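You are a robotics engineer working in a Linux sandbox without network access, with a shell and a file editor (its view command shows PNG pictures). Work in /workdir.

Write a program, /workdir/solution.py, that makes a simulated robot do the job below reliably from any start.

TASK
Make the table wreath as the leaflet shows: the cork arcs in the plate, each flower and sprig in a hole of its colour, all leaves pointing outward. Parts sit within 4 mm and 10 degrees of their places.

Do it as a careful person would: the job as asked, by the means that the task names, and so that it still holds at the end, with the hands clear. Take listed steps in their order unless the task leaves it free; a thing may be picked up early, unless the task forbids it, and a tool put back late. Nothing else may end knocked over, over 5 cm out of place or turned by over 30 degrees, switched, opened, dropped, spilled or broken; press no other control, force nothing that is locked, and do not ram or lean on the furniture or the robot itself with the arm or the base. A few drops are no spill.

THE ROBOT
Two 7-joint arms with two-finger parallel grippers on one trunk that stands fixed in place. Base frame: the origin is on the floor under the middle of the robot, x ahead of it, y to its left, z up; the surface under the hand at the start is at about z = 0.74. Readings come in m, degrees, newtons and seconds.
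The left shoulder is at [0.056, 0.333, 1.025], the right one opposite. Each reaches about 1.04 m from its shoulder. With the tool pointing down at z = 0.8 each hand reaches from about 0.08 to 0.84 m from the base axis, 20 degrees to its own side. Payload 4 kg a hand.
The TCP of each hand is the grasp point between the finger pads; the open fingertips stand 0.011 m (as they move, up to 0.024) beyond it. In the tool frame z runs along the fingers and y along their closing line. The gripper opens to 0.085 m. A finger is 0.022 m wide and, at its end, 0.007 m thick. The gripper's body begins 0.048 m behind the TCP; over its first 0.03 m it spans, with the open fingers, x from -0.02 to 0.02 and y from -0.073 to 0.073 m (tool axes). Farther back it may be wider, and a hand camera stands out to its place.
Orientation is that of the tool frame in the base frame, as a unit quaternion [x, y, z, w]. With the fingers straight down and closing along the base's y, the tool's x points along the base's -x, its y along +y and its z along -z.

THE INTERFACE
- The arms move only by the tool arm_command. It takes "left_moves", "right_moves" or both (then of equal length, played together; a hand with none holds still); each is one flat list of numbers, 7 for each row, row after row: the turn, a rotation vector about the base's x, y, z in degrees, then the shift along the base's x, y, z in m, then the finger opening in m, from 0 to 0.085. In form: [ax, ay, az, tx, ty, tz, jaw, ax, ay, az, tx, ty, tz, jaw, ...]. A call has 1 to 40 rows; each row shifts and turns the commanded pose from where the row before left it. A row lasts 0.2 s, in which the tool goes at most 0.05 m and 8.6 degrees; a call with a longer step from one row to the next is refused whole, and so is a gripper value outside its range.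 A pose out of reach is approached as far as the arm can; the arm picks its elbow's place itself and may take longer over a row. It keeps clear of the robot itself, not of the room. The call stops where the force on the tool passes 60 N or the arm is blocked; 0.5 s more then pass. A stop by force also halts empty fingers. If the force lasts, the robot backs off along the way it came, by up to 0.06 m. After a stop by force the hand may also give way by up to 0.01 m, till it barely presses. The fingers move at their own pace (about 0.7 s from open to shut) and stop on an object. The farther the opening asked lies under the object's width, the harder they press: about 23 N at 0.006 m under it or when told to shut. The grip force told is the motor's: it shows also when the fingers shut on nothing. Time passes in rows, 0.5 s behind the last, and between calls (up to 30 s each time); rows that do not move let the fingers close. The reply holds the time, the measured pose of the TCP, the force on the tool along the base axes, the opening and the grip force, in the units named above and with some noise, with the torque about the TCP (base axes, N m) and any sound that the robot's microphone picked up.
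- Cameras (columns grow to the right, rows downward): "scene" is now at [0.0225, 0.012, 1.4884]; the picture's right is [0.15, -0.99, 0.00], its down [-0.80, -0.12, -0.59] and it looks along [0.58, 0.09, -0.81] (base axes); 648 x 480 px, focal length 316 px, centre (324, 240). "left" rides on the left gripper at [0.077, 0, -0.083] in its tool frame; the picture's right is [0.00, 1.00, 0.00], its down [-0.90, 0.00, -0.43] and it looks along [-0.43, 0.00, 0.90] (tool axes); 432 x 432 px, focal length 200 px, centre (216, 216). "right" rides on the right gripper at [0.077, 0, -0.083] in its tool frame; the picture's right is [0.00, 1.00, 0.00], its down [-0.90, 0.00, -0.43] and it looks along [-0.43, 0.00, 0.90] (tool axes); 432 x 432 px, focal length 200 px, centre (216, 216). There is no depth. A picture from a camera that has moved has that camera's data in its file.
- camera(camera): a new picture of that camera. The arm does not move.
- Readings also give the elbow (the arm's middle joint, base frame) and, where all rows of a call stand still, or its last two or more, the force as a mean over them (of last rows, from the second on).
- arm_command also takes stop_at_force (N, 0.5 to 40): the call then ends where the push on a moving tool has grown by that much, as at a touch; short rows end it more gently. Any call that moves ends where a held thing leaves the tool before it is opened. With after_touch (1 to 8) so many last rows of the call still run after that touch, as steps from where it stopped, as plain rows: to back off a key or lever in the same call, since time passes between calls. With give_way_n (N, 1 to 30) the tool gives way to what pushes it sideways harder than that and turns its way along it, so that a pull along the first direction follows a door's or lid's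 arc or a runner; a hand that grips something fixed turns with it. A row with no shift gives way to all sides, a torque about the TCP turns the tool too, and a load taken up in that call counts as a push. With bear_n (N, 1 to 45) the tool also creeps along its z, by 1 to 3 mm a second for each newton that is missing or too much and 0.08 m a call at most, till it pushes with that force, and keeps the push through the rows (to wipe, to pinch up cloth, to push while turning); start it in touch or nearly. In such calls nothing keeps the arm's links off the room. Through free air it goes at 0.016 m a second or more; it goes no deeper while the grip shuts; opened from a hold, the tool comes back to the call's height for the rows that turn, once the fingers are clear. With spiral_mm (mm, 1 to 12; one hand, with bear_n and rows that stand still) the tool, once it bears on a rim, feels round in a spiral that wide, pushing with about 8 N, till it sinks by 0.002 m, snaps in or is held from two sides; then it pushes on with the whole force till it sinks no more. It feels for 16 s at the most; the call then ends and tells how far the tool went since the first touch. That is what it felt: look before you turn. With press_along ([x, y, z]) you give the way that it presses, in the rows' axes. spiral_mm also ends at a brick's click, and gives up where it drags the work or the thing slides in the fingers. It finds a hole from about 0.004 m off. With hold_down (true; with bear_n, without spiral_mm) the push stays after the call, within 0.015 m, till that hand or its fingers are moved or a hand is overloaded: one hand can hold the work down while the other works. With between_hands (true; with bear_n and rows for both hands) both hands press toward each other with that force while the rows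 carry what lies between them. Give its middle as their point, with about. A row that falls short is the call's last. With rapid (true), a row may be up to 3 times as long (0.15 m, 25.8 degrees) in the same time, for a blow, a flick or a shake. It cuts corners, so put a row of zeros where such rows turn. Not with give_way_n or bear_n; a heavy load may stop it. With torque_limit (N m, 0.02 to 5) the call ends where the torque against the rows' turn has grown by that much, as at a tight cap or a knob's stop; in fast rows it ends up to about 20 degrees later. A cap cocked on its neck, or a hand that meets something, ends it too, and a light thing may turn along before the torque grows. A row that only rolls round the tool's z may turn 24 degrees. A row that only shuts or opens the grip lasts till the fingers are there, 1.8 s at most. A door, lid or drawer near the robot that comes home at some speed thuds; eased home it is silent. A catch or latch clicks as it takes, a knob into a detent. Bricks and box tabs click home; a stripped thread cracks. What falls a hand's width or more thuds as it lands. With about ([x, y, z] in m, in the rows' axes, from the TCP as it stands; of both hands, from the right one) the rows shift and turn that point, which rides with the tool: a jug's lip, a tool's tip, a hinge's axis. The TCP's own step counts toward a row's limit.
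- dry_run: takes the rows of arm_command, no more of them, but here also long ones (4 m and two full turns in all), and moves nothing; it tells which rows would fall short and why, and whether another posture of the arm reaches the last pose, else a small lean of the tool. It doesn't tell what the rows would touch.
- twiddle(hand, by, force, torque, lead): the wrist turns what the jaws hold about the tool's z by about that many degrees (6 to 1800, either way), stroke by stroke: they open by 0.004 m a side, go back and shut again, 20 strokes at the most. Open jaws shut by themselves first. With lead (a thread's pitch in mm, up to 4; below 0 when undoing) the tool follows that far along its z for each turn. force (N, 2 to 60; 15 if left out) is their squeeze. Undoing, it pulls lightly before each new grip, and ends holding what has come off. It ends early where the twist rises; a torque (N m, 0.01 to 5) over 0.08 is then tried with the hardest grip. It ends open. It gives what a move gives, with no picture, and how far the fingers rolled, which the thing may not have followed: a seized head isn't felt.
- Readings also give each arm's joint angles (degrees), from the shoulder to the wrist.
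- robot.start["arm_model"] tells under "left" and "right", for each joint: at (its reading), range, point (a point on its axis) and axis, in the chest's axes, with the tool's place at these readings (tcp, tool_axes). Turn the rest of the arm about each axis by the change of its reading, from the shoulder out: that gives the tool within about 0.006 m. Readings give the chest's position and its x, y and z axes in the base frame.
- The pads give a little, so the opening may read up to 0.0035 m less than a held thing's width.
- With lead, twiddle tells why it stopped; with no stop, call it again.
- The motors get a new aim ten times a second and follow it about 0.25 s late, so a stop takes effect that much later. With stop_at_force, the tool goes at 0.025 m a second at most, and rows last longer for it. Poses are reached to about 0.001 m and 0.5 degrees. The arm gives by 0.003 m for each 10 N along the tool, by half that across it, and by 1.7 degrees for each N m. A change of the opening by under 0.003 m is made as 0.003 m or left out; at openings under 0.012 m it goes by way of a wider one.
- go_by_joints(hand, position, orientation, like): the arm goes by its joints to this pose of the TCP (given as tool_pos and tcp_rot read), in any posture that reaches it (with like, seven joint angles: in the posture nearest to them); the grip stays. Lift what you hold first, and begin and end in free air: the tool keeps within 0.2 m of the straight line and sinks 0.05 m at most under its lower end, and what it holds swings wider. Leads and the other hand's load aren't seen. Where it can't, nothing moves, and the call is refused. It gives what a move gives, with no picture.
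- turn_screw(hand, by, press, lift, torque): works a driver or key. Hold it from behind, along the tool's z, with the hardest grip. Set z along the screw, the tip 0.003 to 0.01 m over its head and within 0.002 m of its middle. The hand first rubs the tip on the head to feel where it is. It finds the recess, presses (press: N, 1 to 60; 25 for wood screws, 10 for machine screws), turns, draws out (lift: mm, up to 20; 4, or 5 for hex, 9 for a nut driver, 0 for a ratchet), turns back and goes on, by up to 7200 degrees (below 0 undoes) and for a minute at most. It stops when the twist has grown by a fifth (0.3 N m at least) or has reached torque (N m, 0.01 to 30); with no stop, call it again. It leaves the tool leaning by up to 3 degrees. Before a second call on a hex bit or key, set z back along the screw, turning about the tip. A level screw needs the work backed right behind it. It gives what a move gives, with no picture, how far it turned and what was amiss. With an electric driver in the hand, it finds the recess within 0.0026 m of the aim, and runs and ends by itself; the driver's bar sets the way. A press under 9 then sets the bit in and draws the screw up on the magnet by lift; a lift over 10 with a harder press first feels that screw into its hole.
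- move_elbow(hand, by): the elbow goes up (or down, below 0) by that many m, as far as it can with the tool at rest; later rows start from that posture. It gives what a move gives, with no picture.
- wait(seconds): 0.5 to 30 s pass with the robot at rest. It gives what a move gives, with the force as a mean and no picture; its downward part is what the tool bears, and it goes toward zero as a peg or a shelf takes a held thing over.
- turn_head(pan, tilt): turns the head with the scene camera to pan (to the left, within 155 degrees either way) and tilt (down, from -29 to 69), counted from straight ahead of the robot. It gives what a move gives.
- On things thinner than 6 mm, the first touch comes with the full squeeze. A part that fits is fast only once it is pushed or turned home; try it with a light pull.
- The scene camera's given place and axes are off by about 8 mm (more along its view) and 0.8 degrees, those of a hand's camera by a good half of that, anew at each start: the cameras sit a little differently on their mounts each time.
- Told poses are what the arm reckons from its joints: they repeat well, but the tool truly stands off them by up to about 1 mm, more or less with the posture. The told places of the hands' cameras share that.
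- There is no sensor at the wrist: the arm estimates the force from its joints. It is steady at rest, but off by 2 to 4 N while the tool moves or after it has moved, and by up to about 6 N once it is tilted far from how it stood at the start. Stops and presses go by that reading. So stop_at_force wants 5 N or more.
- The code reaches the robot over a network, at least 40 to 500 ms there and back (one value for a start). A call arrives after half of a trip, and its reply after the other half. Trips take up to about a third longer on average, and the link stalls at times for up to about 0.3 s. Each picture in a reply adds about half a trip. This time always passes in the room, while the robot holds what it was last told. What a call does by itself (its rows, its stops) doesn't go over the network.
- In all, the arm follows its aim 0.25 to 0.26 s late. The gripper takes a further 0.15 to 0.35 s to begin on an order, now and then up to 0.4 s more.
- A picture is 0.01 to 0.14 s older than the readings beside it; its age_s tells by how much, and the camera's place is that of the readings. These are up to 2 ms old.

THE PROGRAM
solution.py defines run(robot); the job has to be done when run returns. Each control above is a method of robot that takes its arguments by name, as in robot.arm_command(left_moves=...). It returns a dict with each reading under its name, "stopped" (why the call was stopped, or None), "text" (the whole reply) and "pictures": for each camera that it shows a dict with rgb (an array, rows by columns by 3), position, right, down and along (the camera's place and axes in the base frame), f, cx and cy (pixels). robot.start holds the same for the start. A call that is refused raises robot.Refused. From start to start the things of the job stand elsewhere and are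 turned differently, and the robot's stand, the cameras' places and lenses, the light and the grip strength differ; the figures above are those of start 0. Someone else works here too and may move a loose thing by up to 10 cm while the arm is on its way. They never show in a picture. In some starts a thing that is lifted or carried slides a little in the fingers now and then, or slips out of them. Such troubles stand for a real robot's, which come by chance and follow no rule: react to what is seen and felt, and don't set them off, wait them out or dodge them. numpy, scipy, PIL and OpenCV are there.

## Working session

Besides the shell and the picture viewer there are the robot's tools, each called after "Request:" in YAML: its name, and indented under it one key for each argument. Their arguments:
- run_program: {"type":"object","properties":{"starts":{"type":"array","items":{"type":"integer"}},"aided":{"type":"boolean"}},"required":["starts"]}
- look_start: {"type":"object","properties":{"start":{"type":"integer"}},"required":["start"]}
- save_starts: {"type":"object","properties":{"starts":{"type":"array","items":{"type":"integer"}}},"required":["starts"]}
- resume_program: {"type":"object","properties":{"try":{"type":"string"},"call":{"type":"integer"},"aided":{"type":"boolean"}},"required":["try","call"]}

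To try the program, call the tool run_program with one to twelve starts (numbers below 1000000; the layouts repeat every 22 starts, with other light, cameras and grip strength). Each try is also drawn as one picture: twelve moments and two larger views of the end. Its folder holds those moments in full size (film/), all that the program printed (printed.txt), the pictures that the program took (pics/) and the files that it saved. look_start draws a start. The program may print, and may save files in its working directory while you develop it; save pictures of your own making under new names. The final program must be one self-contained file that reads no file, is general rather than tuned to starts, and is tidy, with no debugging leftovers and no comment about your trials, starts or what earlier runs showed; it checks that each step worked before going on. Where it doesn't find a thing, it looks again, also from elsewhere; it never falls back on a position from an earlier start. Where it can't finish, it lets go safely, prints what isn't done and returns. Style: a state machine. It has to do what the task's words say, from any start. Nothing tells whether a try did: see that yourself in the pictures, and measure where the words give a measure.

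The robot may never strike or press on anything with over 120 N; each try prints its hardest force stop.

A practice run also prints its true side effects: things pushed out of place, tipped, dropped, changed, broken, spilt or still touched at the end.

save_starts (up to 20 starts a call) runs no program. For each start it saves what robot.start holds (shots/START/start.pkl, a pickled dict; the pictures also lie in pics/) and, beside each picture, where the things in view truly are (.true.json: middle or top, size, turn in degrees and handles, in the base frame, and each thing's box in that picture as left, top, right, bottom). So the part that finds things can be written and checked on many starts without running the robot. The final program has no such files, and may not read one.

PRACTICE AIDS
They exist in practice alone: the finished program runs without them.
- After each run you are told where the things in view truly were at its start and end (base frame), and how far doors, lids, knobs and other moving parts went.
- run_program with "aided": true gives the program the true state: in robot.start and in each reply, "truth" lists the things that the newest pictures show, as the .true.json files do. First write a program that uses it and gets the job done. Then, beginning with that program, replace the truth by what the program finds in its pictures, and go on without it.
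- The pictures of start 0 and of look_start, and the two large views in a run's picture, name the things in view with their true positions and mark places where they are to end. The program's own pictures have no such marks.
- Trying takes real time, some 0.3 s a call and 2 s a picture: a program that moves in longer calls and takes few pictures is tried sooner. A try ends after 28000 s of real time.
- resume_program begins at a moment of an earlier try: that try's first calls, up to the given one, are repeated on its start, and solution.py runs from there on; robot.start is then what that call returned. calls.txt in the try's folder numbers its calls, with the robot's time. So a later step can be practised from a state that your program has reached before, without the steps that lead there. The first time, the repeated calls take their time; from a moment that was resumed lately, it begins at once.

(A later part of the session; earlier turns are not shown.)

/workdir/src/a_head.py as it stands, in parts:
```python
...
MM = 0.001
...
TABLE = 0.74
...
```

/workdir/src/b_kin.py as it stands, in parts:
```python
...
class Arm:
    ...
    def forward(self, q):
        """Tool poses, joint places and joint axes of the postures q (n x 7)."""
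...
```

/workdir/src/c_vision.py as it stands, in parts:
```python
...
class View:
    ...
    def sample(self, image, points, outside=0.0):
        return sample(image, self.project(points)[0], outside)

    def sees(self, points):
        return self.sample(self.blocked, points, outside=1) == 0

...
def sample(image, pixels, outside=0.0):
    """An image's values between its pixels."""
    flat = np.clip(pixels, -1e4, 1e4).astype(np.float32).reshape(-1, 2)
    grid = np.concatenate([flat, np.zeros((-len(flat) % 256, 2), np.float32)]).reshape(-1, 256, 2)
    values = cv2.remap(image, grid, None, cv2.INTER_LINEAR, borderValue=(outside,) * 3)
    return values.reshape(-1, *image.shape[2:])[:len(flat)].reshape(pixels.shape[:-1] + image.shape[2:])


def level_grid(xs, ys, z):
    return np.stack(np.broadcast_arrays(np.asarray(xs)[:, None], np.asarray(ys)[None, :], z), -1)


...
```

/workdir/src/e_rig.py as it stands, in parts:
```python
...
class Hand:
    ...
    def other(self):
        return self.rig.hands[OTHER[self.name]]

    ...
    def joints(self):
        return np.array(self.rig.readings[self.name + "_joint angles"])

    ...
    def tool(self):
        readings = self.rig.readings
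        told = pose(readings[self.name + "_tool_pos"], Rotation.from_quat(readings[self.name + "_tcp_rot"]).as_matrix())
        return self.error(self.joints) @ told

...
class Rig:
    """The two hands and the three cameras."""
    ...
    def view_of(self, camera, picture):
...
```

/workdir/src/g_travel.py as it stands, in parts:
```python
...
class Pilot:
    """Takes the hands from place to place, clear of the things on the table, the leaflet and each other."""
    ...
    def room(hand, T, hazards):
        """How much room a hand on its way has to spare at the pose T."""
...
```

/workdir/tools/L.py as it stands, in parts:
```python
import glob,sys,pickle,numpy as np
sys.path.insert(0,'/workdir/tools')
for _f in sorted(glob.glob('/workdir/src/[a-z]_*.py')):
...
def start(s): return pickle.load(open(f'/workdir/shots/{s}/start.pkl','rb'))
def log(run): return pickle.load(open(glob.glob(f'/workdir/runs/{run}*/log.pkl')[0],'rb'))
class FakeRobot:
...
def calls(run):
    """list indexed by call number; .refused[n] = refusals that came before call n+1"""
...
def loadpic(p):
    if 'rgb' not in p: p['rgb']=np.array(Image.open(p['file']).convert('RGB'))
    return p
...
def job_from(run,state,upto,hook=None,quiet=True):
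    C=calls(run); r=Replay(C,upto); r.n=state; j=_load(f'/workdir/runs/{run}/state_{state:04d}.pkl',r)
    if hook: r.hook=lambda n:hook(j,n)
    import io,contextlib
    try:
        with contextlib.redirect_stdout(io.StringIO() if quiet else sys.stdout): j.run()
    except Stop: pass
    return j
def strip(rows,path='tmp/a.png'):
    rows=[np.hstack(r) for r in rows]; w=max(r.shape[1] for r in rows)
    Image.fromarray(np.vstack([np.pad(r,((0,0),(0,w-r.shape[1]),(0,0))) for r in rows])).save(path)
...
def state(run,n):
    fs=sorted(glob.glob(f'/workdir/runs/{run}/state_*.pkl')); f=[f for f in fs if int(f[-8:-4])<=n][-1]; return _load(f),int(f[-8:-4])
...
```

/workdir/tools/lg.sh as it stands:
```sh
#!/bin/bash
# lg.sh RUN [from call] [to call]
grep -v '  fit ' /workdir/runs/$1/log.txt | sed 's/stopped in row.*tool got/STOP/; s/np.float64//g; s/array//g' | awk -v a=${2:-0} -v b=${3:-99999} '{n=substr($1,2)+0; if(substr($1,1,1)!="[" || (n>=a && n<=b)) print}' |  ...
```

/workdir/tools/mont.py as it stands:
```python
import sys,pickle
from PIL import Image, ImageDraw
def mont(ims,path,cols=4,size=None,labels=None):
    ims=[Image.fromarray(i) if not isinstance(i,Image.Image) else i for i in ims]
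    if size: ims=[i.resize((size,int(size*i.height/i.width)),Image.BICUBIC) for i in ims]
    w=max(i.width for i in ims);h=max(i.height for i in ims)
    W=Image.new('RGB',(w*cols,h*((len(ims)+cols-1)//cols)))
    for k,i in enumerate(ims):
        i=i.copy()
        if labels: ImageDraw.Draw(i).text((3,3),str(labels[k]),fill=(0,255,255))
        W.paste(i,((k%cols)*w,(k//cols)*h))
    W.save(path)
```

```bash
cd /workdir && cat > tools/expo.py <<'E'
import sys; sys.path.insert(0,'tools')
from L import *
out=[]
for s in sorted(int(d) for d in os.listdir('shots')):
    S=start(s); rig=Rig(FakeRobot(S))
    for c in ('scene','left','right'):
        g=rig.gains[c]; rig.gains[c]=np.ones(3); v=rig.view_of(c,S['pictures'][c])
        top = level_grid(np.linspace(0.3, 0.7, 60), np.linspace(-0.35, 0.45, 120), TABLE).reshape(-1, 3)
        seen = v.sample(v.rgb, top[v.sees(top)])
        wood = seen[(seen[:, 1] > np.percentile(seen[:, 1], 35)) & (seen[:, 2] < 0.92 * seen[:, 0])]
        G=v.rgb[...,1]; hp=G-cv2.blur(G,(3,3))
        out.append((s,c,*np.median(wood,0),(wood[:,0]>250).mean(),g[0],g[2],np.median(np.abs(hp)),np.percentile(np.abs(hp),99.5)/np.median(wood[:,1])*100))
pickle.dump(out,open('tmp/expo.pkl','wb'))
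for c in ('scene','hand'):
    A=np.array([o[2:] for o in out if (o[1]=='scene')==(c=='scene')])
    print(c,len(A)); print(np.percentile(A,[0,2,10,50,90,98,100],axis=0).round(2))
for o in sorted(out,key=lambda o:-o[3])[:22]+sorted(out,key=lambda o:o[3])[:8]: print(o[:2],np.round(o[2:],2))
E
python3 tools/expo.py
```

```text
scene 102
[[147.83 122.03  73.78   0.     0.97   0.88   0.56  17.2 ]
 [153.82 128.23  87.21   0.     0.97   0.91   0.67  17.62]
 [163.77 136.33  94.08   0.     0.99   0.93   0.67  20.03]
 [185.81 154.57 108.46   0.     1.03   0.98   0.89  30.74]
 [220.29 182.45 129.08   0.01   1.07   1.02   1.44  44.17]
 [229.54 192.4  133.81   0.11   1.1    1.07   1.67  50.66]
 [236.31 194.31 136.81   0.22   1.12   1.12   1.78  53.45]]
hand 204
[[135.11 115.89  74.94   0.     0.93   0.82   0.44   7.06]
 [147.91 124.45  84.33   0.     0.97   0.88   0.56   7.61]
 [165.05 139.2   94.48   0.     0.99   0.91   0.67  10.28]
 [186.62 156.08 110.45   0.     1.03   0.96   1.    18.43]
 [223.7  186.99 135.26   0.05   1.08   1.01   1.56  34.1 ]
 [243.39 202.5  144.     0.34   1.13   1.05   1.78  42.69]
 [254.97 254.16 197.55   0.92   1.22   1.07   1.89  46.88]]
(23, 'right') [254.97 254.16 197.55   0.9    1.22   0.87   0.44  13.12]
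(85, 'left') [254.28 219.95 152.19   0.92   1.06   0.99   1.22   9.55]
(45, 'left') [253.   212.   140.49   0.56   1.04   1.01   0.89  27.67]
(62, 'right') [224.18 203.58 151.17   0.12   1.12   0.91   1.11  23.03]
(40, 'left') [237.69 202.52 141.04   0.13   1.05   0.98   1.11   9.88]
(40, 'right') [236.71 202.27 141.31   0.26   1.06   0.97   1.89  33.18]
(33, 'left') [243.61 201.83 136.79   0.35   1.02   1.     1.11  38.09]
(29, 'left') [236.   200.53 144.17   0.2    1.05   0.94   0.78  20.67]
(63, 'right') [239.9  197.28 141.29   0.29   1.01   0.95   1.44  14.64]
(101, 'right') [236.   194.5  137.     0.23   1.03   0.95   1.     8.91]
(49, 'scene') [223.58 194.31 133.81   0.01   1.07   0.98   1.11  41.17]
(70, 'left') [245.75 194.25 135.17   0.4    0.98   0.97   1.67  14.07]
(61, 'right') [232.1  193.87 140.47   0.24   1.02   0.94   0.89  11.52]
(4, 'left') [227.5  193.46 135.3    0.05   1.05   0.97   1.67  24.75]
(49, 'left') [230.3  192.97 134.48   0.02   1.03   0.98   1.33  32.59]
(59, 'left') [227.83 192.94 135.59   0.     1.04   0.97   1.56  30.4 ]
(72, 'scene') [222.69 192.45 133.28   0.11   1.06   0.98   0.78  19.4 ]
(31, 'scene') [236.31 192.4  133.57   0.18   1.01   0.97   1.22  35.34]
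(59, 'scene') [224.81 192.39 136.81   0.     1.05   0.96   0.89  26.86]
(29, 'right') [229.55 192.01 135.77   0.14   1.04   0.96   0.89  19.21]
(4, 'scene') [229.63 191.66 133.81   0.08   1.03   0.96   0.89  27.07]
(59, 'right') [234.36 191.61 135.97   0.18   1.01   0.97   0.67  18.44]
(58, 'right') [135.11 115.89  84.28   0.     1.06   0.93   1.22  46.49]
(27, 'left') [145.01 115.95  74.94   0.     0.98   1.05   0.67  15.33]
(77, 'right') [146.59 121.72  85.12   0.     1.02   0.96   0.67  20.08]
(75, 'scene') [147.83 122.03  73.78   0.     1.02   1.12   0.67  27.77]
(77, 'left') [147.78 122.25  82.7    0.     1.02   0.99   0.67  23.99]
(54, 'left') [153.41 124.31  83.91   0.     1.     0.99   1.11  30.03]
(57, 'scene') [153.81 126.12  87.98   0.     1.     0.96   1.    50.2 ]
(24, 'left') [160.12 126.56  81.62   0.     0.97   1.05   0.89  28.52]
```

```bash
cd /workdir && W=170 tools/lg.sh 020_start27 0 300 | grep -v 'File\|^  \| fit \|lead\|yaws\|aside\|\] [a-z_]*$' | cut -c1-170 | head -70
```

```text
[32 t64 r141]   survey [0.4152 0.1307] 0.20000000000000284 4 2 [6, 4, 4]
[32 t64 r151]   arc plan [0.2, 1.2, 0.5, 0.5]
[39 t110 r178]   mount left [-1.1 -0.  -1.2]
[46 t123 r186]   gripped arc 0.0433 40.0 [-0.2 -0.1  0.1]
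[49 t127 r191]   arc in hand [-0.1 -0.1  1.4] [-0.1 -0.1 -0. ] plate [0.4147 0.1302] 0.6000000000000015
[55 t136 r198]   arc over -1.2 None
[59 t141 r202]   arc seated [ 1.4 -0.2  1.  -0.2]
[59 t141 r203]   arc plan [1.2, 0.5, 0.5]
[65 t161 r216]   mount left [-1.1  0.1 -1.3]
[72 t174 r224]   gripped arc 0.0433 40.5 [0.  0.  0.2]
[74 t177 r228]   STOPPED go_by_joints stopped (left hand): the held thing left the tool; the commanded pose is now the measured 
[74 t177 r228] trying another way: the left arm found no way
[75 t179 r229] seat_arc: the thing has left the fingers
[108 t249 r321]   survey [0.415  0.1312] 0.9378037705932227 2 2 [6, 4, 4]
[108 t249 r322]   arc plan [1.3, 0.6]
[114 t284 r342]   mount right [ 6.4 -2.8 -0. ]
[123 t303 r353]   gripped arc 0.0429 40.6 [-0.3 -0.5  0.2]
[126 t308 r358]   arc in hand [0.8 0.8 0.5] [-0.   0.   0.3] plate [0.4157 0.1318] 0.6518863706311875
[129 t312 r363]   arc over 23.8 STOP
[133 t316 r368]   arc over 18.7 STOP
[137 t320 r374]   arc over 16.0 STOP
[144 t327 r383]   arc over 13.4 STOP
[151 t334 r392]   arc over 12.9 STOP
[153 t335 r395] seat_arc: the arc does not go into its place
[156 t339 r400] seat_arc: the held arc's rings don't show
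[158 t341 r402] seat_arc: the held arc's rings don't show
[160 t343 r405] seat_arc: the held arc's rings don't show
[162 t345 r407] seat_arc: the held arc's rings don't show
[164 t347 r410] seat_arc: the held arc's rings don't show
[166 t349 r412] seat_arc: the held arc's rings don't show
[168 t351 r415] seat_arc: the held arc's rings don't show
[170 t353 r417] seat_arc: the held arc's rings don't show
[207 t441 r504]   survey [0.4141 0.1311] 0.749803091609434 2 2 [8, 4, 4]
[207 t441 r506]   arc plan [0.6, 1.2]
[213 t476 r525]   mount right [ 6.5 -2.4 -0.1]
[219 t490 r534] fetch_arc: the fingers did not get round the arc
[251 t560 r621]   survey [0.4143 0.1312] 0.9978655486597585 3 2 [8, 4, 4]
[251 t560 r622]   arc plan [0.5, 1.3, 9.6]
[258 t609 r650]   mount left [-1.   0.2 -1.3]
[265 t629 r661]   gripped arc 0.0433 40.5 [-0.  -0.2 -0. ]
[268 t634 r667]   arc in hand [0.2 0.4 0.9] [-0.1  0.1 -0.1] plate [0.4133 0.1306] 0.9978655486597585
[271 t638 r671]   arc over 17.7 STOP
[273 t639 r673] seat_arc: the arc has slid in the fingers
[276 t643 r678] seat_arc: the held arc's rings don't show
[278 t644 r680] seat_arc: the held arc's rings don't show
[280 t646 r683] seat_arc: the held arc's rings don't show
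[282 t648 r685] seat_arc: the held arc's rings don't show
[284 t650 r688] seat_arc: the held arc's rings don't show
[286 t652 r690] seat_arc: the held arc's rings don't show
[288 t654 r692] seat_arc: the held arc's rings don't show
[290 t655 r695] seat_arc: the held arc's rings don't show
```

```bash
cd /workdir && cat > tools/pics.py <<'E'
"""pics.py RUN size n1 n2 ... : the camera calls nearest at or after these numbers, in a montage"""
import sys; sys.path.insert(0,'/workdir/tools')
from L import *
run=sys.argv[1]; size=int(sys.argv[2]); C=calls(run); ims=[]
want=[]
for a in sys.argv[3:]:
    if '-' in a: lo,hi=map(int,a.split('-')); want+=[n for n in range(lo,hi+1) if C[n][0]=='camera']
    else: want.append(next(n for n in range(int(a),len(C)) if C[n][0]=='camera'))
for n in want:
    nm,kw,o=C[n]; im=cv2.resize(loadpic(o['pictures'][kw['camera']])['rgb'],(size,size),interpolation=cv2.INTER_AREA if size<432 else cv2.INTER_CUBIC)
    cv2.putText(im,'%d %s'%(n,kw['camera']),(4,size-8),0,0.5,(0,255,255),1); ims.append(im)
W=max(1,1600//size); strip([ims[i:i+W] for i in range(0,len(ims),W)])
E
python3 tools/pics.py 020_start27 400 69 73-80 126 131 135 156 207; python3 - <<'E'
import sys; sys.path.insert(0,'/workdir/tools')
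import pickle
with open('/workdir/runs/020_start27/calls.pkl','rb') as f:
    for n in range(80):
        e=pickle.load(f)
        if 71<=n<=76: print(n,e[0],{k:v for k,v in e[1].items() if 'moves' not in k}, e[2]['text'][:420] if isinstance(e[2],dict) else e[2],'\n')
E
```

```text
71 arm_command {} t: 171.5
left_tool_pos: [0.3215, -0.0835, 0.7745]
left_tcp_rot: [-0.1, 0.995, 0.0, 0.001]
left_wrist_force: [0.3, -0.4, -1.1]
left_mean force: [0.19, -0.32, -1.05]
left_wrist_torque: [0.03, -0.01, 0.04]
left_opening: 0.0569
left_grasp_force: 0.0
left_joint angles: [36.0, 50.1, -35.8, 96.2, 38.4, 46.5, 79.1]
left_elbow: [0.3229, 0.1469, 1.2971]
right_tool_pos: [0.34, -0.4998, 1.0]
right_tcp_rot: [0.867, -0.498, 0.001, 

72 arm_command {} t: 173.5
left_tool_pos: [0.3216, -0.0836, 0.7746]
left_tcp_rot: [-0.1, 0.995, 0.0, 0.001]
left_wrist_force: [0.2, -0.2, -1.0]
left_mean force: [0.19, -0.28, -0.98]
left_wrist_torque: [-0.02, 0.01, 0.05]
left_opening: 0.0433
left_grasp_force: 40.5
left_joint angles: [36.0, 50.1, -35.8, 96.2, 38.4, 46.5, 79.1]
left_elbow: [0.3229, 0.1469, 1.2971]
right_tool_pos: [0.34, -0.4998, 1.0]
right_tcp_rot: [0.867, -0.498, 0.001 

73 arm_command {} t: 175.4
left_tool_pos: [0.3219, -0.0834, 0.8579]
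left_tcp_rot: [-0.1, 0.995, 0.0, 0.001]
left_wrist_force: [0.1, 0.1, -0.9]
left_wrist_torque: [0.03, 0.04, -0.07]
left_opening: 0.0433
left_grasp_force: 40.5
left_joint angles: [32.9, 43.0, -41.2, 92.5, 32.5, 57.0, 83.8]
left_elbow: [0.302, 0.182, 1.3359]
right_tool_pos: [0.34, -0.4998, 1.0]
right_tcp_rot: [0.867, -0.498, 0.001, -0.001]
right_wrist_force: [0.4, 0.1, 0 

74 go_by_joints {'hand': 'left', 'position': [0.43182812127886205, 0.11334105039113201, 0.8589296321987041], 'like': [4.802754803620838, 35.51456848876208, -37.818726187735194, 104.42030765058321, 28.020838865105006, 49.68555668469873, 78.53266035513114], 'orientation': [-0.3858806746998424, 0.9225479795596179, 0.0002617472782707675, 0.0011232951631905286]} t: 177.3
left_tool_pos: [0.4101, 0.0447, 0.8583]
left_tcp_rot: [-0.291, 0.957, -0.001, 0.0]
left_wrist_force: [1.4, 2.0, -0.9]
left_wrist_torque: [-0.24, 0.23, -0.06]
left_opening: 0.0218
left_grasp_force: 1.6
left_joint angles: [14.1, 38.1, -38.6, 100.2, 29.2, 52.1, 81.0]
left_elbow: [0.31, 0.2738, 1.3581]
right_tool_pos: [0.3408, -0.4984, 1.0004]
right_tcp_rot: [0.867, -0.498, 0.001, -0.002]
right_wrist_force: [1.6 

75 go_by_joints {'hand': 'left', 'position': [0.44611757487151804, 0.09934778358086499, 0.858929632198705], 'like': [6.476558135488652, 37.422758914356365, -37.36023437500781, 100.62482234679922, 28.23216489256272, 51.61105904832275, 78.47398770255782], 'orientation': [-0.38588067469984244, 0.9225479795596179, 0.00026174727826976725, 0.0011232951631906661]} t: 178.7
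left_tool_pos: [0.4464, 0.0997, 0.8594]
left_tcp_rot: [-0.386, 0.923, 0.0, -0.001]
left_wrist_force: [0.1, -0.2, -0.3]
left_wrist_torque: [0.12, 0.04, -0.09]
left_opening: 0.0
left_grasp_force: 32.9
left_joint angles: [6.2, 37.4, -37.4, 100.5, 28.0, 51.6, 78.9]
left_elbow: [0.3119, 0.3092, 1.3608]
right_tool_pos: [0.3402, -0.4998, 1.0]
right_tcp_rot: [0.867, -0.498, 0.001, -0.001]
right_wrist_force: [0.8, 0. 

76 arm_command {} t: 180.8
left_tool_pos: [0.4462, 0.0995, 0.8592]
left_tcp_rot: [-0.385, 0.923, 0.0, 0.0]
left_wrist_force: [0.1, -0.4, -0.3]
left_mean force: [0.07, -0.35, -0.27]
left_wrist_torque: [0.12, 0.05, -0.08]
left_opening: 0.0569
left_grasp_force: 0.1
left_joint angles: [6.4, 37.4, -37.3, 100.6, 28.0, 51.7, 78.8]
left_elbow: [0.3119, 0.3092, 1.3608]
right_tool_pos: [0.3401, -0.4999, 0.9999]
right_tcp_rot: [0.867, -0.498, 0. 
```

View /workdir/tmp/a.png

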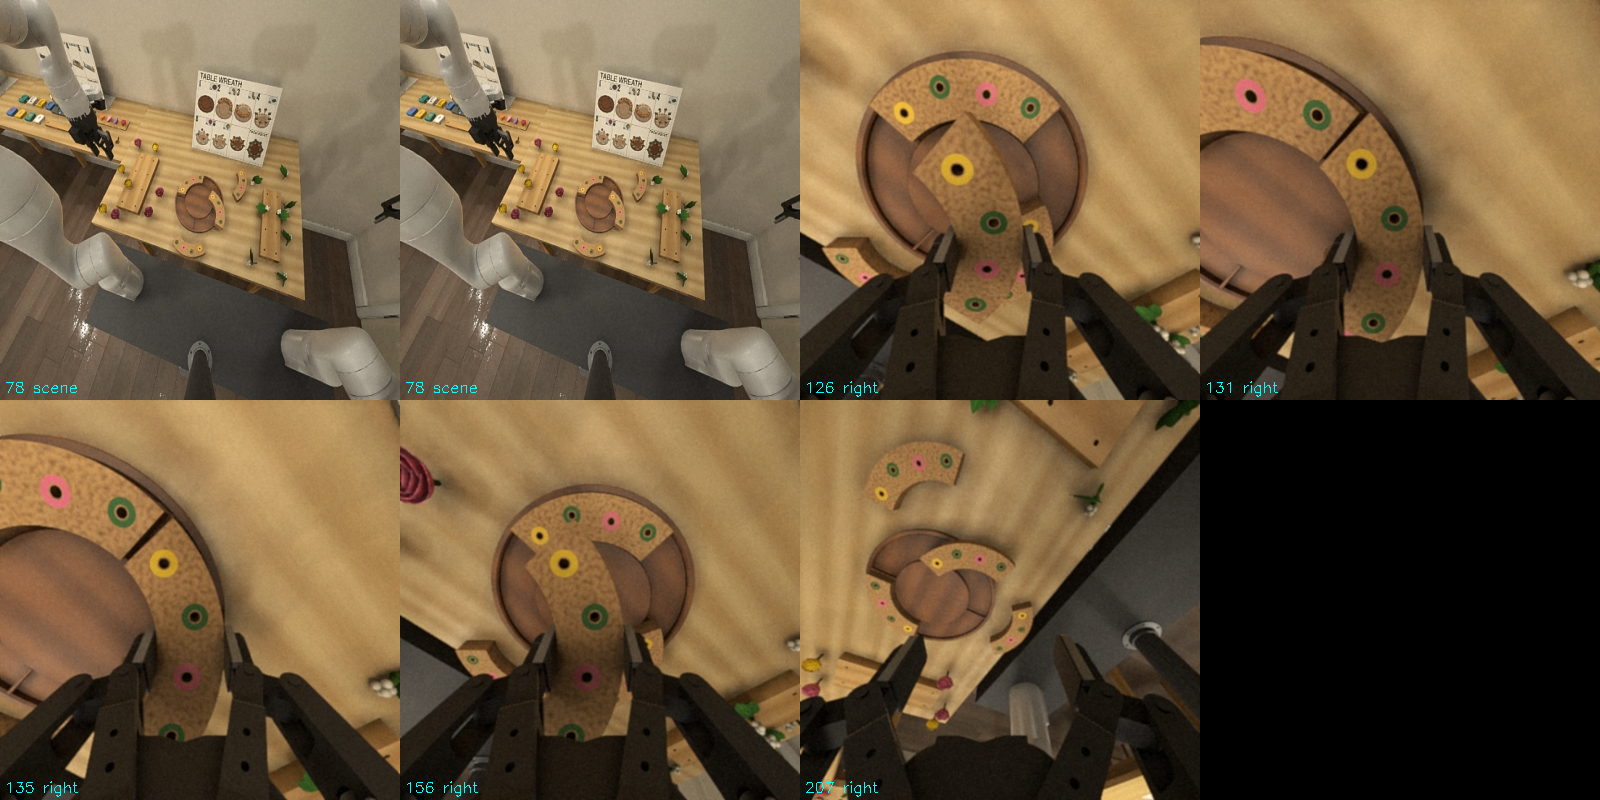

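```bash
cd /workdir && F='File\|^  \| fit \|lead\|yaws\|aside\|\] [a-z_]*$'; W=150 tools/lg.sh 020_start25 445 580 | grep -v "$F" | head -42; echo; W=150 tools/lg.sh 020_start42 505 545 | grep -v "$F" | uniq | head -30; python3 tools/pics.py 020_start25 400 452-484
```

```text
[447 t1004 r915]   shift [0 0] 0.85 0.85
[447 t1004 r915]   over 0.2 None slide 0.0 lateral [-0.3 -0.4 -0.2] [0. 0. 0.]
[451 t1010 r919]   examine (1, 2) sprig [0.73 0.05] [-2.4 -3.3 -0.3] 0.4 8.1 
[456 t1020 r933]   pick left crown 30 3.5 access [0.9] [ 72.  60. -22.  54.  47.  44.  22.]
[460 t1034 r941]   part sprig [ 0.2704 -0.4719  0.7718] 36 [1760.05    0.83    0.01] [-0.6 -0.  -0.6] [-0.4  0.8 -0. ]
[462 t1037 r942] fetch_part: the fingers did not get round the crown
[469 t1054 r959]   pick left crown 15 4.5 access [1.3] [ 86.  69. -13.  36.  53.  64. -14.]
[473 t1069 r967]   REFUSED go_by_joints it found no way there; nothing moved
[474 t1070 r968] fetch_part: the left arm found no way
[481 t1092 r990]   pick left crown 15 4.4 access [1.2] [ 86.  69. -13.  36.  52.  64. -13.]
[485 t1109 r999]   REFUSED go_by_joints it found no way there; nothing moved
[486 t1111 r999] fetch_part: the left arm found no way
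[494 t1134 r1020]   pick left crown 15 4.3 access [1.2] [ 85.  68. -13.  37.  52.  63. -13.]
[498 t1152 r1029]   REFUSED go_by_joints it found no way there; nothing moved
[499 t1153 r1029] fetch_part: the left arm found no way
[507 t1177 r1050]   pick left crown 15 4.2 access [1.3] [ 86.  68. -13.  38.  53.  63. -14.]
[511 t1194 r1059]   REFUSED go_by_joints it found no way there; nothing moved
[512 t1196 r1060] fetch_part: the left arm found no way
[520 t1220 r1088]   pick left crown 15 4.2 access [1.3] [ 85.  68. -13.  38.  53.  62. -15.]
[523 t1237 r1097]   REFUSED go_by_joints it found no way there; nothing moved
[524 t1238 r1098] fetch_part: the left arm found no way
[531 t1262 r1133]   pick left crown 15 4.3 access [1.2] [ 85.  68. -14.  37.  52.  64. -13.]
[534 t1279 r1141]   REFUSED go_by_joints it found no way there; nothing moved
[535 t1281 r1142]   REFUSED go_by_joints it found no way there; nothing moved
[536 t1282 r1143] fetch_part: the left arm found no way
[543 t1305 r1177]   pick left crown 15 4.3 access [1.2] [ 85.  68. -13.  37.  52.  63. -14.]
[546 t1327 r1188]   REFUSED go_by_joints it found no way there; nothing moved
[547 t1328 r1189] fetch_part: the left arm found no way
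[554 t1351 r1225]   pick left crown 15 4.2 access [1.3] [ 86.  68. -12.  39.  53.  62. -16.]
[557 t1372 r1235]   REFUSED go_by_joints it found no way there; nothing moved
[558 t1374 r1236] fetch_part: the left arm found no way
[565 t1397 r1286]   pick left crown 15 4.4 access [1.2] [ 85.  68. -13.  36.  52.  64. -13.]
[568 t1418 r1294]   REFUSED go_by_joints it found no way there; nothing moved
[569 t1420 r1295]   REFUSED go_by_joints it found no way there; nothing moved
[570 t1421 r1295] fetch_part: the left arm found no way
[577 t1444 r9622]   pick left crown 15 4.2 access [1.3] [ 86.  68. -12.  39.  53.  62. -16.]

[506 t1132 r1145]   gripped crown 0.0172 32.7 [-0.1  0.   0.3]
[524 t1175 r1185]   examine (2, 2) sprig [0.74 0.01] [-0.1 -0.8 -0.1] 0.1 1.9 TRUE [0.41, -0.062, 0.775] {'tilt': 3} twist -0.2
[524 t1175 r1186]   examine (1, 0) sprig [0.74 0.01] [1.2 1.5 1.3] 0.4 4.0 TRUE [0.472, 0.157, 0.775] {'tilt': 3} twist 0.8
[524 t1175 r1188]   examine (0, 2) sprig [0.79 0.01] [0.5 1.3 0.3] 0.7 2.9 
[524 t1175 r1189]   examine (3, 0) sprig [0.83 0.01] [-1.1 -0.8 -1.3] -0.2 1.2 
[524 t1175 r1189]   examine (3, 2) sprig [0.79 0.01] [-0.1 -0.5  0.4] -2.1 3.0 
[524 t1175 r1190]   examine (1, 2) sprig [0.71 0.01] [ 1.1  1.2 -0.1] 2.0 4.0 TRUE [0.39, 0.111, 0.775] {'tilt': 3} twist 0.8
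[524 t1175 r1190]   examine (2, 0) sprig [0.8  0.01] [-0.8  0.9 -1.5] 1.1 2.3 
[524 t1175 r1191]   examine (0, 0) sprig [0.84 0.01] [ 1.  -0.2 -0.2] 0.8 1.9 
[528 t1193 r1225]   pick right crown 0 0.5 access [0.] [ 17.  61. -34.  49.  31.  70.  55.]
[531 t1205 r1230]   part rose [0.67   0.0054 0.7781] 7 [654.87   0.9    0.  ] [ 0.1  0.2 -0. ] [-0.1 -0.4 -0. ]
[536 t1212 r1235]   gripped crown 0.04 12.0 [ 0.2 -0.3 -0.2]
[539 t1219 r1244] trying another way: no clear way for the right hand
[539 t1219 r1245] trying another way: no clear way for the right hand
[539 t1219 r1246] trying another way: no clear way for the right hand
[539 t1219 r1246] inspect: the right hand can't get there
[543 t1229 r7448] trying another way: no clear way for the right hand
[543 t1229 r9557] trying another way: no clear way for the right hand
[543 t1229 r9559] trying another way: no clear way for the right hand
[543 t1229 r9560] trying another way: no clear way for the right hand
[543 t1229 r9560] inspect: the right hand can't get there
```

View /workdir/tmp/a.png

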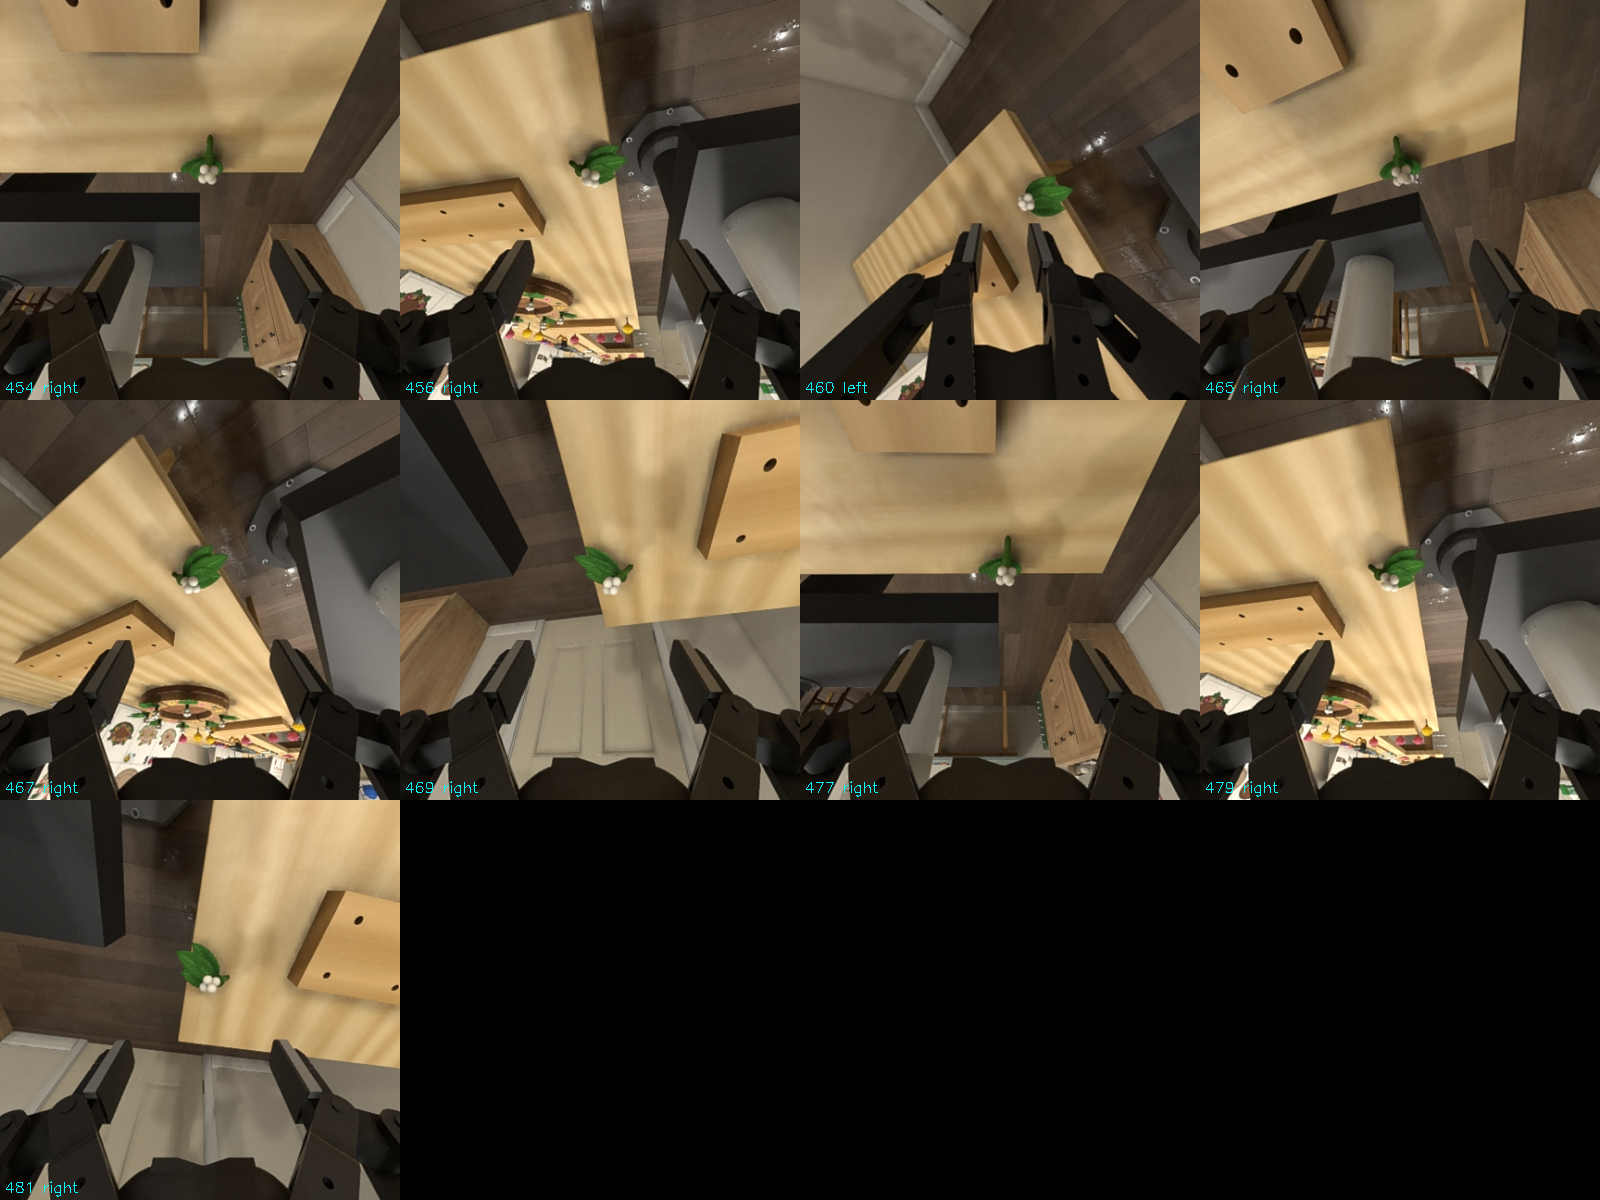

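```bash
cd /workdir && cat src/b_kin.py src/b_tool.py; cat > tmp/p.py <<'E'
import sys; sys.path.insert(0,'tools')
from L import *
C=calls('020_start25')
for n in (461,462,474):
    nm,kw,o=C[n]; print(n,nm,o['stopped'],o['left_tool_pos'],o['left_joint angles'],o['left_elbow'],[l for l in o['text'].split('\n') if not l.startswith(('left_','right_','t:','chest'))])
import collections
# all refusals
for run in sorted(glob.glob('runs/0[12][078]_start*')):
    run=run[5:]
    if not os.path.exists(f'runs/{run}/calls.pkl') or run=='020_start25': continue
    C=calls(run)
    for n,es in C.refused.items():
        for e in es: print(run,n,e[1].get('hand'),np.round(e[1].get('position',0),2),np.round(e[1].get('like',0)),np.round(C[n][2][e[1]['hand']+'_joint angles']),e[2][:28], C[n+1][2]['stopped'] if n+1<len(C) else '')
E
python3 tmp/p.py | cut -c1-260
```

```text
# ---------------------------------------------------------------- arm kinematics

class Arm:
    """Forward and inverse kinematics of one arm, for many postures at a time."""

    EASY = np.array([0.0, 35.0, -35.0, 95.0, 25.0, 60.0, 20.0])
    STIFFNESS = np.array([0.4, 1.0, 1.0, 0.2, 0.35, 0.2, 0.15]) / 60.0 ** 2

    def __init__(self, model, chest):
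        self.rest = np.array(model["at"])
        self.low, self.high = np.array(model["range"]).T
        self.points = apply(chest, np.array(model["point"]))
        self.axes = unit(np.array(model["axis"]) @ chest[:3, :3].T)
        self.tool = chest @ pose(model["tcp"], Rotation.from_matrix(np.array(model["tool_axes"]).T).as_matrix())
        self.cross = np.cross(np.eye(3)[None], self.axes[:, None, :])

    def forward(self, q):
        """Tool poses, joint places and joint axes of the postures q (n x 7)."""
        a = np.radians(np.atleast_2d(q) - self.rest)[:, :, None, None]
        turns = np.eye(3) + np.sin(a) * self.cross + (1 - np.cos(a)) * (self.cross @ self.cross)
        R, t = np.tile(np.eye(3), (len(a), 1, 1)), np.zeros((len(a), 3))
        places, axes = [], []
        for j in range(7):
            places.append(R @ self.points[j] + t)
            axes.append(R @ self.axes[j])
            R = R @ turns[:, j]
            t = places[-1] - R @ self.points[j]
        T = np.tile(np.eye(4), (len(a), 1, 1))
        T[:, :3, :3], T[:, :3, 3] = R @ self.tool[:3, :3], R @ self.tool[:3, 3] + t
        return T, np.stack(places, 1), np.stack(axes, 1)

    def strain(self, q):
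        """How awkward postures are (far from easy, near a stop, wrist or elbow straight), and its slope."""
        near_stop = np.maximum(q - (self.high - 25), 0) + np.minimum(q - (self.low + 25), 0)
        straight, stretched = np.maximum(28 - np.abs(q[:, 5]), 0), np.maximum(50 - q[:, 3], 0)
        cost = (self.STIFFNESS * (q - self.EASY) ** 2 + (near_stop / 12) ** 2).sum(1)
        cost += (straight / 11) ** 2 + (stretched / 13) ** 2
        slope = 2 * self.STIFFNESS * (q - self.EASY) + near_stop / 72
        slope[:, 5] -= 2 * straight / 11 ** 2 * np.sign(q[:, 5])
        return cost, slope

    def refine(self, targets, q, relax=True):
        """Postures near q that reach the targets, with their strain (infinite where they don't reach)."""
        q, steps = np.array(q, float), 36 if relax else 12
        for step in range(steps):
            T, places, axes = self.forward(q)
            spin = Rotation.from_matrix(targets[:, :3, :3] @ T[:, :3, :3].transpose(0, 2, 1)).as_rotvec()
            error = np.concatenate([targets[:, :3, 3] - T[:, :3, 3], 0.3 * spin], 1)
            J = np.concatenate([np.cross(axes, T[:, None, :3, 3] - places), 0.3 * axes], 2)
            pseudo = J @ np.linalg.inv(J.transpose(0, 2, 1) @ J + 2e-4 * np.eye(6))
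            move = np.degrees((pseudo @ error[:, :, None])[:, :, 0])
            if relax and 5 < step < steps - 5:
                ease = np.clip(-120 * self.strain(q)[1], -8, 8)[:, :, None]
                move += (ease - pseudo @ (J.transpose(0, 2, 1) @ ease))[:, :, 0]
            q += move * np.minimum(1, 35 / np.maximum(np.abs(move).max(1, keepdims=True), 1e-9))
            q[:, 6] = wrap(q[:, 6]) if relax and step < 8 else q[:, 6]
            q = np.clip(q, self.low + 3, self.high - 3)
        sound = (length(error) < 1.5 * MM) & (places[:, 3:, 2].min(1) > TABLE + 0.12)
        return q, np.where(sound, self.strain(q)[0], np.inf)

    def solve(self, targets):
        """The easiest posture for each target, and its strain."""
        targets = np.asarray(targets).reshape(-1, 4, 4)
        seeds = np.array([[0, 40, -35, 90, 25, 60, 100], [0, 40, -35, 90, 25, 60, -100],
                          [-20, 65, -65, 100, 110, 55, 0], [10, 45, -20, 95, -40, -50, 0]], float)
        q, cost = self.refine(np.repeat(targets, len(seeds), 0), np.tile(seeds, (len(targets), 1)))
        cost = (cost + 1.5 * (q[:, 5] < 0)).reshape(len(targets), -1)
        best, rows = cost.argmin(1), np.arange(len(targets))
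        return q.reshape(len(targets), -1, 7)[rows, best], cost[rows, best]


# ---------------------------------------------------------------- the gripper's shape

CAMERA_MOUNT = pose((0.0768, 0, -0.0833), frame((-0.4305, 0, 0.9026), (-0.9026, 0, -0.4305)))
CORNERS = np.array(list(itertools.product((-1.0, 1.0), repeat=3)))
FINGER_AND_PALM_BOXES = 11


def tip_reach(opening):
    """How far the fingertips stand beyond the TCP."""
    return np.sqrt(0.057 ** 2 - ((opening - 0.013) / 2) ** 2) - 0.0328


def gripper_boxes(opening, narrowest=None):
    """Middles and half sizes of boxes in the tool frame that hold the gripper as it closes down to `narrowest`."""
    narrowest = opening if narrowest is None else narrowest
    inner, outer, tip = narrowest / 2 / MM, opening / 2 / MM, tip_reach(narrowest) / MM
    rear = tip_reach(opening) / MM
    finger = [(-11, 11, inner, outer + 7.5, rear - 8, tip),
              (-11, 11, inner, outer + 12.5, rear - 39, tip - 7),
              (-19.5, 19.5, inner, outer + 31, rear - 58, tip - 39),
              (-19.5, 19.5, inner / 2, min(outer + 50, 76), rear - 76, tip - 58),
              (-19.5, 19.5, 0, min(outer + 62, 77), -100, tip - 74)]
    mirrored = [(x0, x1, -y1, -y0, z0, z1) for x0, x1, y0, y1, z0, z1 in finger]
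    body = [(-20, 20, -30, 30, -80, -50), (-38, 38, -40, 40, -160, -78), (-56, -30, -25, 25, -124, -82),
            (30, 100, -19, 19, -125, -80), (30, 87, -46, 46, -180, -128), (-38, 38, -38, 38, -330, -160)]
    limits = np.array(finger + mirrored + body).reshape(-1, 3, 2) * MM
    return limits.mean(2), (limits[..., 1] - limits[..., 0]) / 2


def box_corners(boxes):
    return boxes[0][:, None] + boxes[1][:, None] * CORNERS


def box_edges(boxes):
    """Balls of no size along the edges of the boxes, closer together on the small ones."""
    points = []
    for corners, half in zip(box_corners(boxes), boxes[1]):
        for a, b in itertools.combinations(corners, 2):
            if np.count_nonzero(a != b) == 1:
                points.append(np.linspace(a, b, 2 + int(length(a - b) / np.clip(half.min(), 4 * MM, 20 * MM))))
    return np.pad(np.concatenate(points), ((0, 0), (0, 1)))


def moved_balls(T, balls):
    return np.column_stack([apply(T, balls[:, :3]), balls[:, 3]])


def clearance(tool, boxes, balls, enough=0.02):
    """The gap between the gripper at the pose `tool` and balls (x, y, z, radius), counted up to `enough`."""
    local = ((balls[:, :3] - tool[:3, 3]) @ tool[:3, :3]).astype(np.float32)
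    low, high = (boxes[0] - boxes[1]).min(0), (boxes[0] + boxes[1]).max(0)
    near = ((local > low - enough - balls[:, 3:]) & (local < high + enough + balls[:, 3:])).all(1)
    if not near.any():
        return enough
    beyond = np.abs(local[near, None] - boxes[0].astype(np.float32)) - boxes[1].astype(np.float32)
    gaps = np.sqrt((np.maximum(beyond, 0) ** 2).sum(2)) + np.minimum(beyond.max(2), 0)
    return min(enough, float((gaps.min(1) - balls[near, 3]).min()))


def headroom(tool, boxes):
    """How far the gripper's lowest corner is over the table."""
    return float(apply(tool, box_corners(boxes))[..., 2].min() - TABLE)
461 arm_command None [0.2568, -0.4474, 0.8186] [72.6, 62.8, -19.6, 56.8, 48.4, 38.4, 18.4] [0.177, -0.0251, 1.2189] ['left hand out of reach, approached as far as the arm can: row 2 (row 2: the arm would meet the other arm; short by 0.005 m and 0.0 degrees)', 
462 arm_command None [0.2468, -0.4313, 0.856] [72.4, 57.7, -20.1, 61.1, 47.6, 39.7, 17.9] [0.1731, -0.0059, 1.251] ["left joints allow a turn about the tool's z of: [160.0, -230.0]", 'head pan, tilt: [-6.7, 57.5]']
474 arm_command None [0.3092, -0.3967, 0.8771] [80.0, 60.6, -9.4, 50.9, 49.8, 58.5, -15.2] [0.1288, -0.0301, 1.232] ['left hand out of reach, approached as far as the arm can: row 5 (row 5: the arm would meet the other arm; short by 0.003 m and 0.0 degrees)', 
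017_start10 362 right [ 0.5  -0.11  0.89] [-14.  33. -49. 112.  35.  28. 116.] [  4.  48.   8.  87.  87.  -7. -77.] it found no way there; nothi NoneTraceback (most recent call last):
  File "/workdir/tmp/p.py", line 13, in <module>
    for e in es: print(run,n,e[1].get('hand'),np.round(e[1].get('position',0),2),np.round(e[1].get('like',0)),np.round(C[n][2][e[1]['hand']+'_joint angles']),e[2][:28], C[n+1][2]['stopped'] if n+1<len(C) else '')
                                                                                                                       ~~~~~~~^^^^^^^^^^^^^^^^^^^^^^^^^^^^^^
KeyError: 'left_joint angles'
```

```bash
cd /workdir && cat > tmp/p.py <<'E'
import sys; sys.path.insert(0,'tools')
from L import *
import L
run='020_start42'
j,k=state(run,530); print(k)
orig=Pilot.travel
def travel(self,hand,q,detours=3):
    hazards = self.hazards(hand); way = np.linspace(hand.joints, q, 17); tools = hand.arm.forward(way)[0]
    if hand.rig.robot.n>=537:
        print(hand.name,detours,hand.joints.round(),q.round(),'from',tools[0][:3,3].round(2),'to',tools[-1][:3,3].round(2),'other',hand.other.tool[:3,3].round(2))
        print('  room',np.round([self.room(hand,T,hazards)/MM for T in tools]).astype(int))
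        print('  leaflet',np.round([self.room(hand,T,self.bench.leaflet)/MM for T in tools]).astype(int))
    return orig(self,hand,q,detours)
Pilot.travel=travel
j=job_from(run,k,540,quiet=True) if 0 else job_from(run,k,540,quiet=False)
E
python3 tmp/p.py | tail -32 | cut -c1-200; cat > tmp/q.py <<'E'
import re,glob
rows=[]
for f in glob.glob('runs/0[12][5678]_start*/log.txt')+glob.glob('runs/020*/log.txt'):
    hand=None
    for l in open(f):
        m=re.search(r'pick (left|right)',l)
        if m: hand=m[1]
        m=re.search(r'part \w+ \[ *(\S+) +(\S+) ',l)
        if m and hand: rows.append((float(m[2])*(1 if hand=='left' else -1),float(m[1]),hand,f[5:16]))
rows.sort(); print(len(rows)); print(rows[:25])
E
python3 tmp/q.py
```

```text
  room [  4   0  -8 -13 -16 -15 -14 -12 -12 -11 -10  -7  -2   1   7  15  24]
  leaflet [ 4 12 21 29 38 38 38 38 38 38 38 38 38 38 38 38 38]
right 0 [ 18.  60. -32.  47.  28.  72.  56.] [  5.  48. -35.  48.  25.  83.  61.] from [0.67 0.01 0.87] to [ 0.67 -0.12  1.  ] other [ 0.5  -0.07  0.98]
  room [  4   1  -6 -10 -13 -11  -9  -6  -4  -2   2   4   6  13  19  25  33]
  leaflet [ 4 12 20 28 36 38 38 38 38 38 38 38 38 38 38 38 38]
trying another way: no clear way for the right hand
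right 3 [ 18.  60. -32.  47.  28.  72.  56.] [   7.   30.  -26.   90.   14.   64. -146.] from [0.67 0.01 0.87] to [ 0.49 -0.14  0.94] other [ 0.5  -0.07  0.98]
  room [  4   3  -7 -17 -25 -30 -35 -39 -35 -31 -31 -30 -29 -21 -16   3   8]
  leaflet [ 4 11 18 24 30 36 38 38 38 38 38 38 38 38 38 38 38]
right 2 [ 18.  60. -32.  47.  28.  72.  56.] [ -3.  35. -33.  60.  17.  85. -17.] from [0.67 0.01 0.87] to [ 0.6  -0.19  1.06] other [ 0.5  -0.07  0.98]
  room [  4  -5 -15 -15 -15 -15 -14 -12  -7   0  12  24  36  38  38  38  38]
  leaflet [ 4 17 30 38 38 38 38 38 38 38 38 38 38 38 38 38 38]
right 1 [ 18.  60. -32.  47.  28.  72.  56.] [  5.  48. -34.  49.  24.  83.  51.] from [0.67 0.01 0.87] to [ 0.67 -0.13  1.  ] other [ 0.5  -0.07  0.98]
  room [  4   0  -7 -11 -12 -10  -9  -7  -5  -2   0   3   7  13  18  24  32]
  leaflet [ 4 12 21 29 38 38 38 38 38 38 38 38 38 38 38 38 38]
right 0 [ 18.  60. -32.  47.  28.  72.  56.] [  6.  49. -35.  47.  25.  83.  63.] from [0.67 0.01 0.87] to [ 0.67 -0.12  1.  ] other [ 0.5  -0.07  0.98]
  room [  4   1  -6 -10 -12 -10  -8  -4  -3   0   4   7   9  15  22  28  35]
  leaflet [ 4 12 20 28 36 38 38 38 38 38 38 38 38 38 38 38 38]
trying another way: no clear way for the right hand
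inspect: the right hand can't get there
recover
carry
inspect
left 3 [-12.  52. -50.  91. -33.  42. -76.] [-54.   7. -25. 109.   3.  65. -32.] from [ 0.5  -0.07  0.98] to [0.34 0.5  1.  ] other [0.67 0.01 0.87]
  room [  3  -2 -10 -14  -4  15  38  38  38  38  38  38  38  38  38  38  38]
  leaflet [38 38 38 38 38 38 38 38 38 38 38 38 38 38 38 38 38]
left 2 [-12.  52. -50.  91. -33.  42. -76.] [-23.  41. -49. 102. -29.  42. -66.] from [ 0.5  -0.07  0.98] to [0.48 0.04 0.97] other [0.67 0.01 0.87]
  room [ 3  1  3  4  7  7  8  8  9  9  8  9 12 16 18 21 25]
  leaflet [38 38 38 38 38 38 38 38 38 38 38 38 38 38 38 38 38]
left 2 [-24.  41. -50. 102. -28.  42. -66.] [-54.   7. -25. 109.   3.  65. -32.] from [0.48 0.04 0.97] to [0.34 0.5  1.  ] other [0.67 0.01 0.87]
  room [25 28 36 38 38 38 38 38 38 38 38 38 38 38 38 38 38]
  leaflet [38 38 38 38 38 38 38 38 38 38 38 38 38 38 38 38 38]
359
[(-0.4719, 0.2704, 'left', '020_start25'), (-0.4277, 0.3902, 'left', '020_start40'), (-0.3876, 0.241, 'right', '018_start12'), (-0.3832, 0.464, 'right', '018_start17'), (-0.3722, 0.4814, 'left', '018_start17'), (-0.3652, 0.3442, 'left', '018_start13'), (-0.3407, 0.2815, 'right', '018_start15'), (-0.3369, 0.2696, 'left', '020_start25'), (-0.3253, 0.4269, 'left', '018_start1/'), (-0.3192, 0.391, 'left', '017_start27'), (-0.3188, 0.3046, 'left', '020_start26'), (-0.3188, 0.3049, 'left', '018_start4/'), (-0.3188, 0.3914, 'left', '017_start27'), (-0.3144, 0.3953, 'left', '020_start40'), (-0.3067, 0.2588, 'left', '018_start8/'), (-0.2969, 0.381, 'left', '018_start12'), (-0.2958, 0.2546, 'left', '017_start27'), (-0.2773, 0.3001, 'right', '018_start9/'), (-0.2551, 0.2979, 'right', '018_start15'), (-0.2477, 0.4074, 'left', '018_start2/'), (-0.2387, 0.3873, 'right', '018_start11'), (-0.2173, 0.4287, 'left',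 '017_start10'), (-0.2166, 0.4284, 'left', '020_start32'), (-0.198, 0.4823, 'left', '020_start29'), (-0.1979, 0.4827, 'left', '017_start7/')]
```

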